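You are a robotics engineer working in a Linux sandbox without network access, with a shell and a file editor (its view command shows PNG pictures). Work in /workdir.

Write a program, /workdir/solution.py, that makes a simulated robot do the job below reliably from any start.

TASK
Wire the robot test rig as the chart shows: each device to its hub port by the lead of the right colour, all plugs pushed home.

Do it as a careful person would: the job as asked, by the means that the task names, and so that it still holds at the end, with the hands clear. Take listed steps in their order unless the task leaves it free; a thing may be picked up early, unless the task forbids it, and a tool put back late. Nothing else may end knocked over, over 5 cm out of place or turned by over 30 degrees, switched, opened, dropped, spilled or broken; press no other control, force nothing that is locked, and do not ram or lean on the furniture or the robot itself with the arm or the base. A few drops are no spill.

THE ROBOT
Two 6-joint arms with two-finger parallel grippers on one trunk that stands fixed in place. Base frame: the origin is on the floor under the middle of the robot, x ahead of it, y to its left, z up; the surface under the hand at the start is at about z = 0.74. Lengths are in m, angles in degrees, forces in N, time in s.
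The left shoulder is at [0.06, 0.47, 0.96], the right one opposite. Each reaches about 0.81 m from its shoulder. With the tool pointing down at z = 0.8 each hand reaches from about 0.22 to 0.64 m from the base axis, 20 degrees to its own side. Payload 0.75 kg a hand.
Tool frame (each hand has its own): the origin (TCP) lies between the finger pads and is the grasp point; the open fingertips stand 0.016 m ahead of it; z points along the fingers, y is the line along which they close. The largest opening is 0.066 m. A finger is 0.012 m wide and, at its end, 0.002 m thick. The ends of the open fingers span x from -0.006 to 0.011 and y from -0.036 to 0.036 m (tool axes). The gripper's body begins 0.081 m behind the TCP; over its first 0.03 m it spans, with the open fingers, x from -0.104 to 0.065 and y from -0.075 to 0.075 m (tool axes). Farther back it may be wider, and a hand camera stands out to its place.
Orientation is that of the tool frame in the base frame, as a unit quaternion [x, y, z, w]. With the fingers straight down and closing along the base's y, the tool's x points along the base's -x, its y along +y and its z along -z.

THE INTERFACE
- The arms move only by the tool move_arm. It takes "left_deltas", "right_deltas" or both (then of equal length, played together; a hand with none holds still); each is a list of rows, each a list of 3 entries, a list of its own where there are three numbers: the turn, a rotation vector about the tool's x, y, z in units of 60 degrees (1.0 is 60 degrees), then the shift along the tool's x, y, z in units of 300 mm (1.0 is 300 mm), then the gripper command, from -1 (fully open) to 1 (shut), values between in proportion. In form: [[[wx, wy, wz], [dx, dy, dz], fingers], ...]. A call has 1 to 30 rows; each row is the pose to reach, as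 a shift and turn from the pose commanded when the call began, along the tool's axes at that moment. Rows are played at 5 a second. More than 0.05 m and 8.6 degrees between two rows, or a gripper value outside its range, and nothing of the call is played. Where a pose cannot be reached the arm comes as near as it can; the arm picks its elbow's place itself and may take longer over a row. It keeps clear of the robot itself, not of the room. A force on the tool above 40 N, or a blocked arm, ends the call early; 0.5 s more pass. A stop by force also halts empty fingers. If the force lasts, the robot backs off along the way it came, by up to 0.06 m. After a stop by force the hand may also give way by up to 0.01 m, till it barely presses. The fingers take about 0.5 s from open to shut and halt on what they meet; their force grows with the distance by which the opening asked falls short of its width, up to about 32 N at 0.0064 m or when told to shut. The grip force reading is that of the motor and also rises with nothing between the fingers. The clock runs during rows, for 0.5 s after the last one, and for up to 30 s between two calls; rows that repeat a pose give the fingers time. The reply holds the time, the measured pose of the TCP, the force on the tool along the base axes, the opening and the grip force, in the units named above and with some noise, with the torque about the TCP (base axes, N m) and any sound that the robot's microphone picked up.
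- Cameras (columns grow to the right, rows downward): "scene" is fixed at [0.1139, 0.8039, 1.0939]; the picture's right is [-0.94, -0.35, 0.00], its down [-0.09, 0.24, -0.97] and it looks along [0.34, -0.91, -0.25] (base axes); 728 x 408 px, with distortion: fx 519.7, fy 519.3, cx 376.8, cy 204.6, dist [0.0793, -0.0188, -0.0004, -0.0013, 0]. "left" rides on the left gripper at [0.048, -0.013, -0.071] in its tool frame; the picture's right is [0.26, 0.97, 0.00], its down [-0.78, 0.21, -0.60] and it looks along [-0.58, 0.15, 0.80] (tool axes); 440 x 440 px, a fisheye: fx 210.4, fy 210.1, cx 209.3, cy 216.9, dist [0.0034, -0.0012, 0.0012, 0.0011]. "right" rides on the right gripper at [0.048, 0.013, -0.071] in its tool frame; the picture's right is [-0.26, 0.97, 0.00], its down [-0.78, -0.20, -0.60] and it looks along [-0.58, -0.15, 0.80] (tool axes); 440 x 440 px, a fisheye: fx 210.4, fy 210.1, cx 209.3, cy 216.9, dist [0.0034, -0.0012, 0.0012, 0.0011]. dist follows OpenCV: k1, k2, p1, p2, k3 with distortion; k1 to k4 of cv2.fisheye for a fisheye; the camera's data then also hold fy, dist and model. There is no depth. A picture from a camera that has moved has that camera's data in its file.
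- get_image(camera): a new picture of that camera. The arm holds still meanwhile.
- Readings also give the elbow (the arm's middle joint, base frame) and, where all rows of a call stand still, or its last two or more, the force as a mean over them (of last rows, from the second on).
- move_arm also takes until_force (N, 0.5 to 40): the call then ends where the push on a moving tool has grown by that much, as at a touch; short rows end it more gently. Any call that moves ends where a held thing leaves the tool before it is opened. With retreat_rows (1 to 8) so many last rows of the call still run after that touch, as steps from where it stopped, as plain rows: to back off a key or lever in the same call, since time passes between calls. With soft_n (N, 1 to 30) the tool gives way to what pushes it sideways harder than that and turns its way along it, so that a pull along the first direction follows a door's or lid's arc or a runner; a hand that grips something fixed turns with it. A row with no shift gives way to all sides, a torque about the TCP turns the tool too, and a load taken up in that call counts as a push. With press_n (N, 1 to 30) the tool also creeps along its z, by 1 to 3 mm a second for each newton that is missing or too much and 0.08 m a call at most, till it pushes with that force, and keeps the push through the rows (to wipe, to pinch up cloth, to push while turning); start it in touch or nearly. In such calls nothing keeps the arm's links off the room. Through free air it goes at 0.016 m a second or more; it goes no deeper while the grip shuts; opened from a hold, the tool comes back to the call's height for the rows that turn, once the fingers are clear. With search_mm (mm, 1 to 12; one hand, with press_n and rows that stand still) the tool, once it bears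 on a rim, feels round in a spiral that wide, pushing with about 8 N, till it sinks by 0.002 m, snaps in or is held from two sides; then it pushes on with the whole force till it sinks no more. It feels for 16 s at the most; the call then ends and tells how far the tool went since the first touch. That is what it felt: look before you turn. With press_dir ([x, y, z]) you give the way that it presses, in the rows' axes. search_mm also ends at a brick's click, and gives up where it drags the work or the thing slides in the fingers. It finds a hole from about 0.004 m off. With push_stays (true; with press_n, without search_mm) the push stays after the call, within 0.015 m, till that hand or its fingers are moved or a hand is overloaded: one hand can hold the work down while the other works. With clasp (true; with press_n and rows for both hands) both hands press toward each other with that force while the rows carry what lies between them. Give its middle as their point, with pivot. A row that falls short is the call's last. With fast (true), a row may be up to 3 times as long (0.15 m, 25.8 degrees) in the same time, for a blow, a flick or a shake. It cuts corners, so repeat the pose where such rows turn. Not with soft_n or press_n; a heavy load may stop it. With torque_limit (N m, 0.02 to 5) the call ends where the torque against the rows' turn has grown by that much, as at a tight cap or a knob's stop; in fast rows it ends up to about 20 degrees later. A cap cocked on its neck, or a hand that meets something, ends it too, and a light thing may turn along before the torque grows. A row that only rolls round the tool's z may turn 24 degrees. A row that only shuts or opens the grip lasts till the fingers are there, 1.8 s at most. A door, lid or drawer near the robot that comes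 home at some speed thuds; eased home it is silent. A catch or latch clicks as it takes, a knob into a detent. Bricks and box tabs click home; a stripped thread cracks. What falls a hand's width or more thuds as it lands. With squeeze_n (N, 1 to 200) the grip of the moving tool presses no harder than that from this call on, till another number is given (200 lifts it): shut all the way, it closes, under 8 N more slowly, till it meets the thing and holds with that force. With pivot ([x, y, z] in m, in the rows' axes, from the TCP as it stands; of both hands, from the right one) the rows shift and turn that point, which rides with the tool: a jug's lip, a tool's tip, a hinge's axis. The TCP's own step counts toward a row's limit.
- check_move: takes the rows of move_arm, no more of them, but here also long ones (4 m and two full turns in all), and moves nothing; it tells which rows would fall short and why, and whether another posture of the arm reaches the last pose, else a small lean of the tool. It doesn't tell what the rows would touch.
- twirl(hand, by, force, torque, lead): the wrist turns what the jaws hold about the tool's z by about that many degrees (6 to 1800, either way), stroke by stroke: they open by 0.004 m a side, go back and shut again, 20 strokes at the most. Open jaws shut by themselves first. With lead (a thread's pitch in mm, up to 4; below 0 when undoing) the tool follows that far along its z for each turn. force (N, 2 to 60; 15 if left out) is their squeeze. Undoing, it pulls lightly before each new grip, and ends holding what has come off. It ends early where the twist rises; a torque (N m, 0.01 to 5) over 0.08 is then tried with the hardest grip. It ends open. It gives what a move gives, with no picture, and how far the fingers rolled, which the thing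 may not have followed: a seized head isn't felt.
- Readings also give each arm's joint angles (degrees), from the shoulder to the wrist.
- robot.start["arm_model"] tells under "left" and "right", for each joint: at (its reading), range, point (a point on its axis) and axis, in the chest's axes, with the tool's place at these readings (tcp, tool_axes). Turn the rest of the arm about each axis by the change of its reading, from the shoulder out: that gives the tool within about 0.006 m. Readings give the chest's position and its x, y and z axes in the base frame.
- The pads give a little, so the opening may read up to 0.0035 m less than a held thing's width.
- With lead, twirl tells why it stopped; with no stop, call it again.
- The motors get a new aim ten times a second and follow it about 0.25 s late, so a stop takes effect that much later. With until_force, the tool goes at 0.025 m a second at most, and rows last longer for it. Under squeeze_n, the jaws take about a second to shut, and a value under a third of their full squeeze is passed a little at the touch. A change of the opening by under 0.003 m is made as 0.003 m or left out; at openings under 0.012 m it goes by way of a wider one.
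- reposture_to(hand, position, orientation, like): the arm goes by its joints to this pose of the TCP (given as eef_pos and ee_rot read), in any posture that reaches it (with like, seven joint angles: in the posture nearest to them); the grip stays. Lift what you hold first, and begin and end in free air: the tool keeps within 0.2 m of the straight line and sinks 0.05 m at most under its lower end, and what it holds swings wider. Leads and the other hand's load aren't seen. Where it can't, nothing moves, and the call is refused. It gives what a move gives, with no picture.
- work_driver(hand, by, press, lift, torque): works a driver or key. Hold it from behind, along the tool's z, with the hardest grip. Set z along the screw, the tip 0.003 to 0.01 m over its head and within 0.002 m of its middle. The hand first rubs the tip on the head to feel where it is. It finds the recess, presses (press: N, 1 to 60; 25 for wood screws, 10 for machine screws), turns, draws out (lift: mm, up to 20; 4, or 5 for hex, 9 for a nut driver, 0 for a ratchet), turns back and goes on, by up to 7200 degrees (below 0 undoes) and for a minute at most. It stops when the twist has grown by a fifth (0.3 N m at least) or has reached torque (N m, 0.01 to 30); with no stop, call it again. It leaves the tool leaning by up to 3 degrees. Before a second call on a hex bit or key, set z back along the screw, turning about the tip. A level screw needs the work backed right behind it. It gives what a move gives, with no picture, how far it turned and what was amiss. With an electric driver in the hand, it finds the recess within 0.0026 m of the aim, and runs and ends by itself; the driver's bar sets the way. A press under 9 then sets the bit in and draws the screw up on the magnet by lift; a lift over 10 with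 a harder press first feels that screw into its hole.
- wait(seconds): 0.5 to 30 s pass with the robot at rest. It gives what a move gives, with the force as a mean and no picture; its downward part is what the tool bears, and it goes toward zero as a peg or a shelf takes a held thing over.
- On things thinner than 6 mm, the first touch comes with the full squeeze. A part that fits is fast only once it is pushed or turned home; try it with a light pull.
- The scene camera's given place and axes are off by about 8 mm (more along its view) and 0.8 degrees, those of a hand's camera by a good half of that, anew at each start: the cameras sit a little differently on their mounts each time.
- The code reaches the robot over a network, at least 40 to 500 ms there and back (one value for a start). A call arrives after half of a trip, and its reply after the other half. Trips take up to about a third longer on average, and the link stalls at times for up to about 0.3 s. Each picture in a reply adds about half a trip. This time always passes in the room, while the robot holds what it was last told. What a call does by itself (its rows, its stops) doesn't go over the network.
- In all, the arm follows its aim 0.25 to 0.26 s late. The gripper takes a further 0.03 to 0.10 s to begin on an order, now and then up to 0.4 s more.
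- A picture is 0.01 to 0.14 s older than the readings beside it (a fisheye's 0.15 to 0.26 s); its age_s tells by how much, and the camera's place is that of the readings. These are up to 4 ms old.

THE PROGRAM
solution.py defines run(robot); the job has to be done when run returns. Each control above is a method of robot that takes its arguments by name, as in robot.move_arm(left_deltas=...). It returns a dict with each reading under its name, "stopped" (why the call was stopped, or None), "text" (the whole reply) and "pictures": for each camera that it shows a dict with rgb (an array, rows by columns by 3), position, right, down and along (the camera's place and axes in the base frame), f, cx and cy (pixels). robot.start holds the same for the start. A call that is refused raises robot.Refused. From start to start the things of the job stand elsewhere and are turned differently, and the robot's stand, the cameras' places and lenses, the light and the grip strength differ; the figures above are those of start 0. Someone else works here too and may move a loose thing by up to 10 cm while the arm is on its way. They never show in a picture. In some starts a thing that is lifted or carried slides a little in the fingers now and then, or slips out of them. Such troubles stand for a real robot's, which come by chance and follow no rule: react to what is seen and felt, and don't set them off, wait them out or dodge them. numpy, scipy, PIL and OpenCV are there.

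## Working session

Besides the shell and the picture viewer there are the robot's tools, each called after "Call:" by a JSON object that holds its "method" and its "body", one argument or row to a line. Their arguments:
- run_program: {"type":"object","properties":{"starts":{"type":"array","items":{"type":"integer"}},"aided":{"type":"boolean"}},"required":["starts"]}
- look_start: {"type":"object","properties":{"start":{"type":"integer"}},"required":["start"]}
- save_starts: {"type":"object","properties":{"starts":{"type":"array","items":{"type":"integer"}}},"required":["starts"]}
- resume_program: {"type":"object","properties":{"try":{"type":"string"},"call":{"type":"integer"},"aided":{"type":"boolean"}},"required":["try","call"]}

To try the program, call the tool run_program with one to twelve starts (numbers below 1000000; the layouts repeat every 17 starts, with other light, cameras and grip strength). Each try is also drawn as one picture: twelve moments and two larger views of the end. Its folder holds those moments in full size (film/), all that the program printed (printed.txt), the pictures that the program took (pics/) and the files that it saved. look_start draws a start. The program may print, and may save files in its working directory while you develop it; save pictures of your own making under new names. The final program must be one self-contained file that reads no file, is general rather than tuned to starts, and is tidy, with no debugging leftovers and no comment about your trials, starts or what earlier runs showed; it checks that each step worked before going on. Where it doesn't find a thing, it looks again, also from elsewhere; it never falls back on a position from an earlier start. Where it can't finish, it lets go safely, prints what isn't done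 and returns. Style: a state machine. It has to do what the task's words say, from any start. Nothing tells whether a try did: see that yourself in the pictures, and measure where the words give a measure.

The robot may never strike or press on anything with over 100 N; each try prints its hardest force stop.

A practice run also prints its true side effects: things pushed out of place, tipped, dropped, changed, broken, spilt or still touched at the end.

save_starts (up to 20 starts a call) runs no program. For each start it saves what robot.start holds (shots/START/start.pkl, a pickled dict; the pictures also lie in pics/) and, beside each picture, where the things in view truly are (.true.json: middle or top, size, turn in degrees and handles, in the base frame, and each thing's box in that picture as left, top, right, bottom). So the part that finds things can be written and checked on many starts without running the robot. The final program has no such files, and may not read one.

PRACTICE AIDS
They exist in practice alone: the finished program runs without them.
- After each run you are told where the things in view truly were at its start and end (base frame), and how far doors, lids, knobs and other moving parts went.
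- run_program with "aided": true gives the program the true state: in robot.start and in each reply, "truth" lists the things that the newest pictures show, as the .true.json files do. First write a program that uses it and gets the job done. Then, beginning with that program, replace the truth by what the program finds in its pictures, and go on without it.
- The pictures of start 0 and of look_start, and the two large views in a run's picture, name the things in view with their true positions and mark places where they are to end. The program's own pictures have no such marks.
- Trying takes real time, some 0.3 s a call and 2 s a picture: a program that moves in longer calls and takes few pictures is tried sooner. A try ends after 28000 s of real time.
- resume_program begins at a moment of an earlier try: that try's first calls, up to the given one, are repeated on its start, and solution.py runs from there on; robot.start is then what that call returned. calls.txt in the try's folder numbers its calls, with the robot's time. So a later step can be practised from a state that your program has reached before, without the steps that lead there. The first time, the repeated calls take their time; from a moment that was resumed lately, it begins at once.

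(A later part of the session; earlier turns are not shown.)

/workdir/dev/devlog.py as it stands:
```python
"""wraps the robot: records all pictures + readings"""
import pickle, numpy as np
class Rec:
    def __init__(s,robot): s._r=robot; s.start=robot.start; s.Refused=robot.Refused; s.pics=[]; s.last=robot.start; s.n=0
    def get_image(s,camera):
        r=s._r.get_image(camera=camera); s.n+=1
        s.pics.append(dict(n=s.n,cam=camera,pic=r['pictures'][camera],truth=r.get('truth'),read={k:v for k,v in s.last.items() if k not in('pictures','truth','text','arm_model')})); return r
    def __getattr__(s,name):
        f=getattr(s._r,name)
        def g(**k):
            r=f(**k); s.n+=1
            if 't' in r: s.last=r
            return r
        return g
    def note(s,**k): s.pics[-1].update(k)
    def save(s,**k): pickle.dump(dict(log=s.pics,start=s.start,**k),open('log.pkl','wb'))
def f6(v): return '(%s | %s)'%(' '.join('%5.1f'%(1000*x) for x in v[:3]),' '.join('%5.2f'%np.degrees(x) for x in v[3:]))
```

Call:
{"method": "run_program", "body": {
  "starts": [3],
  "aided": true
}}

```text
start 3: the program ran to its end; ended at 57 s after 40 calls; force stops 0; side effects: none; picture: runs/008_start3/film.png
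truly, at the start (base frame, m): red lead middle [0.284, 0.254, 0.743]; red plug middle [0.393, 0.266, 0.747], turned -100.0 degrees; red plug middle [0.381, 0.205, 0.747], turned -100.0 degrees; yellow lead middle [0.339, 0.416, 0.743]; yellow plug middle [0.447, 0.408, 0.747], turned -111.0 degrees; yellow plug middle [0.425, 0.35, 0.747], turned -111.0 degrees; white lead middle [0.399, 0.026, 0.743]; white plug middle [0.47, 0.108, 0.747], turned -54.0 degrees; white plug middle [0.506, 0.058, 0.747], turned -54.0 degrees; orange lead middle [0.35, -0.073, 0.744]; orange plug middle [0.433, 0.0, 0.747], turned -62.0 degrees; orange plug middle [0.458, -0.052, 0.747], turned -64.0 degrees; blue lead middle [0.408, -0.332, 0.743]; blue plug middle [0.495, -0.267, 0.747], turned -69.0 degrees; blue plug middle [0.517, -0.325, 0.747], turned -69.0 degrees; black lead middle [0.356, -0.113, 0.744]
truly, at the end (base frame, m): red lead middle [0.284, 0.254, 0.743]; red plug middle [0.393, 0.266, 0.747], turned -100.0 degrees; red plug middle [0.381, 0.205, 0.747], turned -100.0 degrees; yellow lead middle [0.339, 0.416, 0.743]; yellow plug middle [0.447, 0.408, 0.747], turned -111.0 degrees; yellow plug middle [0.425, 0.35, 0.747], turned -111.0 degrees; white lead middle [0.399, 0.026, 0.743]; white plug middle [0.47, 0.108, 0.747], turned -54.0 degrees; white plug middle [0.506, 0.058, 0.747], turned -54.0 degrees; orange lead middle [0.35, -0.073, 0.744]; orange plug middle [0.433, 0.0, 0.747], turned -62.0 degrees; orange plug middle [0.458, -0.052, 0.747], turned -64.0 degrees; blue lead middle [0.408, -0.332, 0.743]; blue plug middle [0.495, -0.267, 0.747], turned -69.0 degrees; blue plug middle [0.517, -0.325, 0.747], turned -69.0 degrees; black lead middle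 [0.356, -0.113, 0.744]
) 0.1 [ 52.  31.  89. -25.  54.  87.]
  3 land (  1.1  -1.0   3.5 | -0.27  0.35 -0.18) (377, 378, 0) (  9.7  -2.3  -6.4 |  0.09  0.01 -0.02) 0.0 [ 41.  27. 101. -18.  37.  58.]
  4 land (  1.4  -1.3   0.2 |  0.15  0.12 -0.04) (335, 335, 0) ( -0.7  -0.2  -1.5 | -0.20 -0.14 -0.25) 0.0 [ 18.  18. 116.  -9.  31.  40.]
  5 land ( -0.5  -0.1  -2.0 |  0.32 -0.11 -0.13) (344, 347, 0) (  0.2  -1.6  -0.8 |  0.04  0.28  0.37) 0.0 [ 29.   4. 123.   1.  47.  31.]
  6 land ( -2.9   1.6   0.8 | -0.50 -0.50  0.09) (309, 311, 0) (  3.4  -4.2  -3.0 |  0.14  0.46  0.05) 0.0 [53. 22. 96. -6. 54. 59.]
right fingers 194 194 (  2.2   1.5  -1.4 |  0.40  0.31 -0.24)
  0 land ( -0.0  -0.3  -0.2 | -0.13  0.33  0.07) (562, 565, 0) (  4.7  -1.9   3.3 |  2.11  0.12 -2.52) 0.3 [ 40.  17. 106. -19.  43.  52.]
  1 land (  1.0   0.7   0.4 |  0.30  0.16  0.17) (660, 665, 0) ( -2.0  -2.6   0.2 | -0.07 -0.30  0.00) 0.4 [ 47.  24.  94. -14.  37.  34.]
  2 land (  1.0   0.9   0.8 | -0.22 -0.35  0.03) (465, 467, 0) ( -0.4  -1.7  -1.1 |  0.34  0.00 -0.15) 0.1 [ 57.  45.  62. -25.  68.  88.]
  3 land (  4.2  -0.6   5.8 |  0.59  0.46  0.13) (431, 434, 1) ( -0.1  -0.0   0.2 |  0.07 -0.02  0.06) 0.1 [ 49.  43.  74. -18.  51.  62.]
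  4 land (  2.8   1.2  -0.4 | -0.43  0.33 -0.11) (387, 389, 1) (  1.0  -0.2   0.2 |  0.05 -0.04 -0.02) 0.0 [ 33.  26. 103. -14.  39.  55.]
  5 land ( -3.8  -0.3  -2.7 | -0.24 -0.56 -0.02) (418, 422, 0) ( -0.7   0.9  -0.3 | -0.19 -0.01 -0.08) 0.1 [ 43.  16. 106.  -3.  52.  47.]
  6 land ( -2.7   0.2  -1.2 |  0.28 -0.41  0.25) (413, 413, 0) ( -0.1  -0.5  -0.6 | -0.07 -0.07 -0.04) 0.1 [57. 35. 74. -8. 64. 63.]
(  0.3  -0.4  -0.4 | -0.00  0.10  0.18) 0.11
( -1.9   0.6  -0.5 |  0.00  0.12 -0.16) 0.12
(  4.6   0.1  -4.6 |  0.17  0.53  0.15) 0.1
(  1.5  -0.4  -2.5 |  0.25 -0.03  0.09) 0.09
(  0.0  -0.4  -1.3 | -0.06 -0.15  0.08) 0.1
( -1.0  -0.0  -0.1 | -0.20  0.33  0.06) 0.11
(  1.9   0.1  -2.5 |  0.21  0.39  0.21) 0.1
(  3.5  -1.6   1.2 |  0.51 -0.35 -0.97) 0.07
(  1.5  -0.8   0.8 |  0.52 -0.32 -0.97) 0.09
(  0.9  -1.6  -1.3 | -0.00 -0.59 -0.53) 0.06
(  1.5  -1.1   0.0 |  0.34 -0.55 -0.74) 0.07
(  3.7  -2.0   0.4 |  0.14  0.14 -0.55) 0.3
(  3.1  -1.7   2.3 |  0.53 -0.34 -0.83) 0.08
(  1.5  -1.6  -0.0 |  0.14 -0.62 -0.72) 0.07
rig [531.2  48.1 738. ] -0.6
[ 1.08 -1.39 -0.62 -4.35  2.67  0.14 -0.    4.12  0.23 -1.2  -1.47 -0.  ] ( -3.3  -2.4  -6.6 | -0.09 -0.20 -0.08)
[ 0.04 -0.59  0.18 -0.27  1.6  -0.71 -0.    1.56  0.87 -1.76  0.07 -0.  ] (  1.2   0.0  -0.7 | -0.70  0.09  0.01)
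```

```bash
cd /workdir; ls; ls dev dev/parts runs; wc -l dev/parts/*.py; cat solution.py
```

```text
dev
pics
runs
shots
solution.py
start0
v
dev:
__pycache__
ba.py
ba0.pkl
ba1.pkl
ba2.py
build.sh
devlog.py
err1.py
explib.py
face.py
fing.py
fing2.py
fing3.py
fr.py
geo.py
kin.py
lg.py
mont.py
parts
plugview.py
rigs.pkl
sol.py
stiff.py
t_search.py

dev/parts:
a_geometry.py
b_rig.py
c_arm.py

runs:
002_start6
003_start0
004_start0
005_start0
006_start0
007_start0
008_start3
  216 dev/parts/a_geometry.py
  145 dev/parts/b_rig.py
  294 dev/parts/c_arm.py
  655 total
import sys,time; sys.path.insert(0,'/workdir/dev')
from sol import *
from devlog import *
np.set_printoptions(precision=2,suppress=True,linewidth=200)
def run(robot):
    robot=Rec(robot); model=RigModel()
    cal=Calibration(model.search([Picture(p) for p in robot.start['pictures'].values()]))
    arms=[Arm(robot,s,cal) for s in SIDES]; views=[]
    for A,B in(arms,arms[::-1]):
        s=A.sign; B.move(hand_pose([0.3,-s*0.38,0.95],0,0)); rig=cal.rig(); x,y=rig[:2,3]
        A.move(hand_pose([0.32,s*0.3,0.86]),hold=3); v=[(A.look(),A.width)]; A.grip(0.02,4); v.append((A.look(),A.width)); A.grip(0.066)
        f=Fingers.locate(v,A.hand); print(A.side,'fingers',f.agreeing.sum(),len(f.agreeing),f6(to_six(f.frame@inv(A.hand)))); A.hand=f.frame
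        for k,(dx,dy,z,yaw,pitch) in enumerate(((-.10,.27,.88,0,20),(-.10,.16,.88,-25,25),(-.10,.07,.86,20,25),(-.07,.13,.82,0,20),(-.07,.30,.82,10,15),(-.17,.25,.87,0,5),(-.17,.06,.87,0,10))):
            T=hand_pose([x+dx,s*max(s*y+dy,0.04),z],s*yaw*DEG,pitch*DEG); A.move(T,hold=3); e=to_six(inv(T)@A.pose); p=A.look(); before=p.pose; t=time.time()
            f=cal.observe(A,p,model,range(12),rough=k<2); views.append((A,p,robot.pics[-1]))
            print(' ',k,'land',f6(e),f and (int(f.agreeing.sum()),len(f.agreeing),int((f.groups<0).sum()//16)),f6(to_six(inv(before@A.hand)@p.pose@A.hand)),round(time.time()-t,1),np.degrees(A.angles).round())
    cal.forget()
    for A,p,_ in views: cal.observe(A,p,model,range(12))
    for A,p,l in views:
        b=cal.camera(A,p.angles,p.read); f=cal.observe(A,p,model,range(12),learn=False); l.update(pose=p.pose,hand=A.hand); print(f6(to_six(inv(b@A.hand)@p.pose@A.hand)),f and np.median(np.abs(f.misses)).round(2))
    print('rig',(cal.values[:3]*1000).round(1),np.degrees(cal.values[3]).round(2))
    for o in cal.values[4:].reshape(2,-1): print(np.degrees(o[:12]),f6(o[12:]))
    robot.save(rig=cal.rig())
```

```bash
cd /workdir/dev; cat parts/a_geometry.py parts/b_rig.py
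```

```text
"""Wire the test rig as its chart shows, with the hand cameras guiding both arms.

Poses are 4x4 matrices, lengths metres. The rig frame has its origin on the table under the middle
of the hub's front face, x into the rig, y to the left and z up. A plug's frame has its origin in
the middle of the plug's body and x towards its tip.
"""
import itertools

import cv2
import numpy as np
from scipy.spatial.transform import Rotation

MM = 1e-3
DEG = np.pi / 180
TABLE_Z = 0.74
SIDES = {"left": 1, "right": -1}


# ---------------------------------------------------------------------------------- geometry

def pose(position=(0, 0, 0), turn=(0, 0, 0)):
    """The pose with that position and rotation vector."""
    out = np.eye(4)
    out[:3, :3] = cv2.Rodrigues(np.asarray(turn, float))[0]
    out[:3, 3] = position
    return out


def from_six(six):
    return pose(six[:3], six[3:])


def to_six(frame):
    return np.r_[frame[:3, 3], Rotation.from_matrix(frame[:3, :3]).as_rotvec()]


def inv(frame):
    out = np.eye(4)
    out[:3, :3] = frame[:3, :3].T
    out[:3, 3] = -out[:3, :3] @ frame[:3, 3]
    return out


def apply(frame, points):
    return np.asarray(points, float) @ frame[:3, :3].T + frame[:3, 3]


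def turn_about(point, turn):
    out = pose(turn=turn)
    out[:3, 3] = point - out[:3, :3] @ point
    return out


def shifted(frame, shift):
    return pose(shift) @ frame


def heading(frame):
    return np.arctan2(frame[1, 0], frame[0, 0])


def wrap(angle):
    return (angle + np.pi) % (2 * np.pi) - np.pi


def unit(vectors):
    return vectors / (np.linalg.norm(vectors, axis=-1, keepdims=True) + 1e-12)


def spread(shift, turn):
    """The covariance of a pose with these standard deviations."""
    return np.diag(np.r_[np.broadcast_to(shift, 3), np.broadcast_to(turn, 3)] ** 2)


def first_hit(boxes, origin, rays):
    """For each ray: the distance to the nearest box (low and high corner), its index and the face's axis."""
    with np.errstate(divide="ignore", invalid="ignore"):
        low, high = (boxes[:, None, :3] - origin) / rays, (boxes[:, None, 3:] - origin) / rays
    enter = np.minimum(low, high)
    near, far = enter.max(-1), np.maximum(low, high).min(-1)
    near = np.where((near < far) & (near > 0), near, np.inf)
    box, ray = near.argmin(0), np.arange(len(rays))
    return near[box, ray], box, enter[box, ray].argmax(-1)


# ---------------------------------------------------------------------------------- pictures

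TABLE_RGB = np.array([150.0, 178.0, 148.0])


def tint(rgb):
    """Colours in a space where hue counts fully and brightness less."""
    log = np.log(np.asarray(rgb, np.float32) + 12)
    return log - 0.6 * log.mean(-1, keepdims=True)


def sample(image, pixels, mode=cv2.INTER_LINEAR):
    """The image's values at an array of (column, row) places."""
    shape = pixels.shape[:-1] + image.shape[2:]
    if pixels.size == 0:
        return np.zeros(shape, image.dtype)
    flat = pixels.reshape(-1, 2).astype(np.float32)
    grid = np.pad(flat, ((0, -len(flat) % 512), (0, 0))).reshape(-1, 512, 2)
    return cv2.remap(image, grid, None, mode).reshape(grid.size // 2, -1)[:len(flat)].reshape(shape)


class Picture:
    """A colour-balanced picture with its lens and the camera pose that the robot read."""

    def __init__(self, data):
        self.focal = np.array([data["f"], data.get("fy", data["f"])])
        self.centre = np.array([data["cx"], data["cy"]])
        self.dist = np.r_[data.get("dist", []), np.zeros(5)]
        self.fisheye = data.get("model") == "fisheye"
        axes = np.array([data["right"], data["down"], data["along"]]).T
        self.read = pose(data["position"], Rotation.from_matrix(axes).as_rotvec())
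        self.pose = self.read
        self.rgb = self.balanced(np.asarray(data["rgb"], np.float32))
        self.clear = np.ones(self.rgb.shape[:2], np.uint8)

    @staticmethod
    def balanced(rgb):
        """Scales the channels so that the table, the commonest pale green, gets its usual colour."""
        colours = cv2.blur(rgb, (3, 3))[::3, ::3].reshape(-1, 3)
        colours = colours[colours[:, 1] > 70]
        hue = np.log((colours[:, [0, 2]] + 1) / (colours[:, 1:2] + 1))
        likely = (hue.mean(1) < -0.09) & (hue.min(1) > -0.5) & (hue[:, 0] < -0.03)
        if likely.sum() < 100:
            return rgb
        table = colours[likely & (np.linalg.norm(hue - np.median(hue[likely], axis=0), axis=1) < 0.08)]
        if len(table) < 50:
            return rgb
        table = table[table[:, 1] >= np.percentile(table[:, 1], 40)]
        return (rgb * TABLE_RGB / np.median(table, axis=0)).astype(np.float32)

    def pixels(self, points):
        """Where points in the camera's frame show."""
        k = self.dist
        if self.fisheye:
            radius = np.hypot(points[..., 0], points[..., 1]) + 1e-12
            angle = np.arctan2(radius, points[..., 2])
            flat = points[..., :2] * (angle * np.polyval([k[3], k[2], k[1], k[0], 1], angle ** 2) / radius)[..., None]
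        else:
            flat = np.clip(points[..., :2] / np.maximum(points[..., 2:], 1e-3), -1.2, 1.2)
            flat = flat * np.polyval([k[4], k[1], k[0], 1], (flat ** 2).sum(-1, keepdims=True))
        return flat * self.focal + self.centre

    def rays(self, pixels):
        """The fisheye's lines of sight through these pixels, in its frame."""
        flat, k = (pixels - self.centre) / self.focal, self.dist
        angle = bent = np.linalg.norm(flat, axis=-1, keepdims=True) + 1e-12
        for _ in range(3):
            angle = bent / np.polyval([k[3], k[2], k[1], k[0], 1], angle ** 2)
        return np.concatenate([flat * np.sin(angle) / bent, np.cos(angle)], axis=-1)

    def project(self, points, frame):
        """Where points show whose frame stands at `frame` as seen from the camera."""
        return self.pixels(apply(frame, points))

    def shows(self, pixels):
        return sample(self.clear, pixels, cv2.INTER_NEAREST) > 0

    def normals(self, points, along, frame):
        """The pixels of points on edges, and the edges' normals in the picture."""
        pixels = self.project(points, frame)
        return pixels, unit(self.project(points + 1e-4 * along, frame) - pixels)[:, ::-1] * [1, -1]

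    def find_edges(self, pixels, normals, reach, rate):
        """Seeks a step along each normal. `rate` tells how well the colours before and after it fit.

        Returns the places found and whether there was one.
        """
        offsets = np.arange(-reach - 2.5, reach + 2.51, 0.5)
        lines = pixels[:, None] + offsets[:, None] * normals[:, None]
        aside = normals[:, None, ::-1] * [1, -1]
        profile = sum(sample(self.rgb, lines + step * aside) for step in (-1, 0, 1)) / 3
        slope = np.linalg.norm(profile[:, 7:-3] - profile[:, 3:-7], axis=-1)
        peak = np.zeros(slope.shape, bool)
        peak[:, 1:-1] = (slope[:, 1:-1] >= slope[:, :-2]) & (slope[:, 1:-1] > slope[:, 2:]) & (slope[:, 1:-1] > 7)
        offsets = offsets[5:-5]
        score = peak * rate(profile[:, :-10], profile[:, 10:]) * np.minimum(slope / 30, 1)
        score = score * np.exp(-0.5 * (offsets / reach) ** 2)
        row, best = np.arange(len(pixels)), np.clip(score.argmax(1), 1, len(offsets) - 2)
        before, top, after = (slope[row, best + step] for step in (-1, 0, 1))
        offset = offsets[best] + 0.25 * (before - after) / np.minimum(before - 2 * top + after, -1e-6)
        return pixels + offset[:, None] * normals, score[row, best] > 0.025


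class Fit:
    """The pose of a model as seen from a camera, fitted to the picture from a guess of known covariance.

    `measure(frame, reach)` gives model points, the pixels and normals found for them, and a group
    number for each: the points of one group share a bias, so together they count little more than one.
    """

    def __init__(self, picture, guess, covariance, measure, reaches):
        prior, self.frame = np.linalg.inv(covariance), guess
        for reach in reaches:
            self.points, self.pixels, normals, self.groups = measure(self.frame, reach)
            _, group, size = np.unique(self.groups, return_inverse=True, return_counts=True)
            trust = 1 / (0.3 ** 2 + 0.15 ** 2 * size[group])

            def misses(frame):
                return ((picture.project(self.points, frame) - self.pixels) * normals).sum(1)

            for scale in (reach / 2, reach / 3, reach / 4, reach / 4):
                miss = misses(self.frame)
                slopes = np.stack([(misses(self.frame @ from_six(step)) - miss) / 1e-6
                                   for step in 1e-6 * np.eye(6)], axis=1)
                weighed = slopes.T * trust / (1 + (miss / scale) ** 2) ** 2
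                self.information = weighed @ slopes
                pull = weighed @ miss + prior @ to_six(inv(guess) @ self.frame)
                self.frame = self.frame @ from_six(-np.linalg.solve(self.information + prior, pull))
            self.misses = misses(self.frame)
        self.agreeing = np.abs(self.misses) < 0.8
        self.covariance = np.linalg.inv(self.information + prior)


# ---------------------------------------------------------------------------------- the rig

SOCKET_Z = 38 * MM
DEVICE_Y = np.array([335, 255, 175, -175, -255, -335]) * MM
PORT_Y = np.array([100, 60, 20, -20, -60, -100]) * MM
SOCKET_Y = np.r_[DEVICE_Y, PORT_Y]
SOCKET_RADIUS = np.array([3, 3, 2, 2, 3, 3] * 2) * MM


class RigModel:
    """The board, the hub and the six devices as coloured boxes, with what stands on top of them."""

    BOXES = np.array([[0, -385 * MM, 0.3 * MM, 81 * MM, 385 * MM, 12.2 * MM],
                      [0, -124 * MM, 12.2 * MM, 62 * MM, 124 * MM, 70 * MM]]
                     + [[0, y - 31 * MM, 12.2 * MM, 62 * MM, y + 31 * MM, 64 * MM] for y in DEVICE_Y])
    COLOURS = np.array([(185, 135, 90), (105, 103, 112), (70, 170, 90), (150, 147, 160), (75, 130, 230),
                        (245, 215, 70), (150, 147, 160), (130, 80, 190)], float)
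    SHADES = np.array([(0.45, 0.5, 0.4), (0.42, 0.42, 0.4), (1, 1, 1)])
    TOPPINGS = np.array([[dx * MM, y - dy * MM, 64 * MM, (62 - dx) * MM, y + dy * MM, (64 + height) * MM]
                         for y, (dx, dy, height) in zip(DEVICE_Y, [(3, 28, 18), (14, 17, 45), (12, 25, 26),
                                                                   (14, 17, 25), (14, 17, 45), (16, 21, 28)])])
    TABLE, UNKNOWN = 3 * len(BOXES), -1

    def __init__(self):
        self.palette = tint(np.vstack([(self.COLOURS[:, None] * self.SHADES).reshape(-1, 3), TABLE_RGB, TABLE_RGB]))
        points, along, groups = [], [], []
        for group, (box, axis, corner) in enumerate(itertools.product(self.BOXES, range(3), range(4))):
            first, second = (axis + 1) % 3, (axis + 2) % 3
            for place in np.arange(box[axis] + 2.5 * MM, box[axis + 3] - 2 * MM, 3 * MM):
                point = np.zeros(3)
                point[[axis, first, second]] = place, box[first + 3 * (corner % 2)], box[second + 3 * (corner // 2)]
                points.append(point)
                along.append(np.eye(3)[axis])
                groups.append(group * 100 + int((place - box[axis]) / 0.07))
        self.points, self.along, self.groups = np.array(points), np.array(along), np.array(groups)

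    def surfaces(self, picture, frame, pixels):
        """Which surface each pixel should show, and how far away a box is met."""
        camera = inv(frame)
        rays = picture.rays(pixels) @ camera[:3, :3].T
        distance, box, axis = first_hit(np.vstack([self.BOXES, self.TOPPINGS]), camera[:3, 3], rays)
        ground = camera[:3, 3] + rays * (camera[2, 3] / np.maximum(-rays[:, 2:], 1e-6))
        table = (ground[:, 0] < 0.09) | ((np.abs(ground[:, 1]) > 0.21) & (ground[:, 0] < 0.25))
        return np.where(np.isinf(distance), np.where(table, self.TABLE, self.UNKNOWN),
                        np.where(box < len(self.BOXES), 3 * box + axis, self.UNKNOWN)), distance

    def search(self, pictures):
        """The place on the table where the rig's colours best match the pictures."""
        points, colours = [], []
        for index, box in enumerate(self.BOXES[1:], 1):
            for y in np.arange(box[1] + 8 * MM, box[4], 15 * MM):
                points += [(0, y, 24 * MM), (0, y, 44 * MM), (8 * MM, y, box[5]), (-15 * MM, y, 0)]
                colours += [3 * index, 3 * index, 3 * index + 2, self.TABLE]
        points, colours = np.array(points), self.palette[colours]
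        shifts = np.array(list(itertools.product(np.arange(0.38, 0.72, 0.008), np.arange(-0.24, 0.24, 0.008), [TABLE_Z])))
        tints = [tint(cv2.GaussianBlur(picture.rgb, (0, 0), 2)) for picture in pictures]
        best = (0, None)
        for yaw in np.arange(-15, 16, 3) * DEG:
            world = apply(pose(turn=(0, 0, yaw)), points) + shifts[:, None]
            score = sum(np.exp(-((sample(image, picture.project(world, inv(picture.pose))) - colours) ** 2).sum(-1) / 0.1)
                        for picture, image in zip(pictures, tints)).mean(1)
            best = max(best, (score.max(), pose(shifts[score.argmax()], (0, 0, yaw))), key=lambda found: found[0])
        return best[1]

    def turn_onto(self, picture, frame):
        """Turns the camera till the rig's colours fall where the picture has them."""
        rows, columns = picture.clear.shape
        grid = np.stack(np.meshgrid(np.arange(0.0, columns, 5), np.arange(0.0, rows, 5)), axis=-1)
        surface = self.surfaces(picture, frame, grid.reshape(-1, 2))[0].reshape(grid.shape[:2])
        on_rig = (surface != self.UNKNOWN) & (surface != self.TABLE)
        used = (cv2.dilate(on_rig.astype(np.uint8), np.ones((7, 7))) > 0) & (surface != self.UNKNOWN)
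        rays, colours = picture.rays(grid[used]), self.palette[surface[used]]
        image = tint(cv2.GaussianBlur(picture.rgb, (0, 0), 1.5))

        def match(turn):
            pixels = picture.project(rays, pose(turn=turn))
            alike = np.exp(-((sample(image, pixels) - colours) ** 2).sum(-1) / 0.06)
            return np.where(picture.shows(pixels), alike, 0.3).sum()

        best = np.zeros(3)
        for step, count in ((2.4 * DEG, 5), (0.8 * DEG, 3)):
            turns = best + step * np.array(list(itertools.product(range(-count, count + 1), repeat=3)))
            best = max(turns, key=match)
        return pose(turn=best) @ frame

    def edges(self, picture, frame, reach):
        """The visible edges between surfaces of different colour, and where the picture has them."""
        used = np.flatnonzero(picture.shows(picture.project(self.points, frame)))
        pixels, normals = picture.normals(self.points[used], self.along[used], frame)
        (before, gap_before), (after, gap_after), (well_before, _), (well_after, _) = (
            self.surfaces(picture, frame, pixels + offset * normals) for offset in (-0.05, 0.05, -3.5, 3.5))
        distance = np.linalg.norm(apply(frame, self.points[used]), axis=1)
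        good = ((before == well_before) & (after == well_after) & (before != self.UNKNOWN) & (after != self.UNKNOWN)
                & (np.minimum(np.abs(gap_before - distance), np.abs(gap_after - distance)) < MM)
                & (np.linalg.norm(self.palette[after] - self.palette[before], axis=1) > 0.15))
        used, pixels, normals = used[good], pixels[good], normals[good]
        expect_before, expect_after = self.palette[before[good], None], self.palette[after[good], None]

        def rate(rgb_before, rgb_after):
            seen_before, seen_after = tint(rgb_before), tint(rgb_after)
            step = seen_after - seen_before
            agree = (step * unit(expect_after - expect_before)).sum(-1) / (np.linalg.norm(step, axis=-1) + 0.03)
            off = np.linalg.norm(seen_before - expect_before, axis=-1) + np.linalg.norm(seen_after - expect_after, axis=-1)
            return (agree > 0.5) * agree * np.exp(-off / 0.6)

        found, seen = picture.find_edges(pixels, normals, reach, rate)
        return self.points[used][seen], found[seen], normals[seen], self.groups[used][seen]

    @staticmethod
    def hole(picture, frame, socket, reach):
        """The pixel of an empty socket's middle, or None where it doesn't show clearly."""
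        middle, step = np.array([0, SOCKET_Y[socket], SOCKET_Z]), 0.2 * MM
        eye = inv(frame)[:3, 3] - middle
        grain = np.linalg.norm(eye) / picture.focal[0]
        if grain > 0.9 * MM or -eye[0] < 0.3 * np.linalg.norm(eye):
            return None
        half, slack = int((SOCKET_RADIUS[socket] + 1.6 * MM) / step), int(reach * grain / step) + 2
        across = np.arange(-half - slack, half + slack + 1) * step
        pixels = picture.project(middle + np.stack(np.meshgrid([0], across, across, indexing="ij"), -1)[0], frame)
        if picture.shows(pixels[slack:-slack, slack:-slack]).mean() < 0.97:
            return None
        radius = np.hypot(*np.meshgrid(across[slack:-slack], across[slack:-slack])) - SOCKET_RADIUS[socket]
        template = np.select([radius < 0, radius < 0.9 * MM], [0.0, 1.0], 0.55 if socket >= len(DEVICE_Y) else 0.9)
        template = cv2.GaussianBlur(template.astype(np.float32), (0, 0), grain / step)
        grey = np.log(sample(picture.rgb, pixels, cv2.INTER_CUBIC).max(-1).clip(0) + 20)
        match = cv2.matchTemplate(grey, template, cv2.TM_CCOEFF_NORMED)
        row, column = np.unravel_index(match.argmax(), match.shape)
        if match.max() < 0.6 or min(row, column) == 0 or max(row, column) == 2 * slack:
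            return None
        return pixels[row + half, column + half]

    def fit(self, picture, guess, covariance, reaches, empty):
        """Fits the rig's pose, as seen from the camera, to its edges and to the `empty` sockets."""
        def measure(frame, reach):
            found = [self.edges(picture, frame, reach)]
            for socket in empty if reach <= 4 else ():
                pixel = self.hole(picture, frame, socket, reach + 1)
                if pixel is not None:
                    found.append(([[0, SOCKET_Y[socket], SOCKET_Z]] * 16, [pixel] * 16, np.tile(np.eye(2), (8, 1)),
                                  -1 - 4 * socket - np.arange(16) % 4))
            return [np.concatenate(column) for column in zip(*found)]

        return Fit(picture, guess, covariance, measure, reaches)
```

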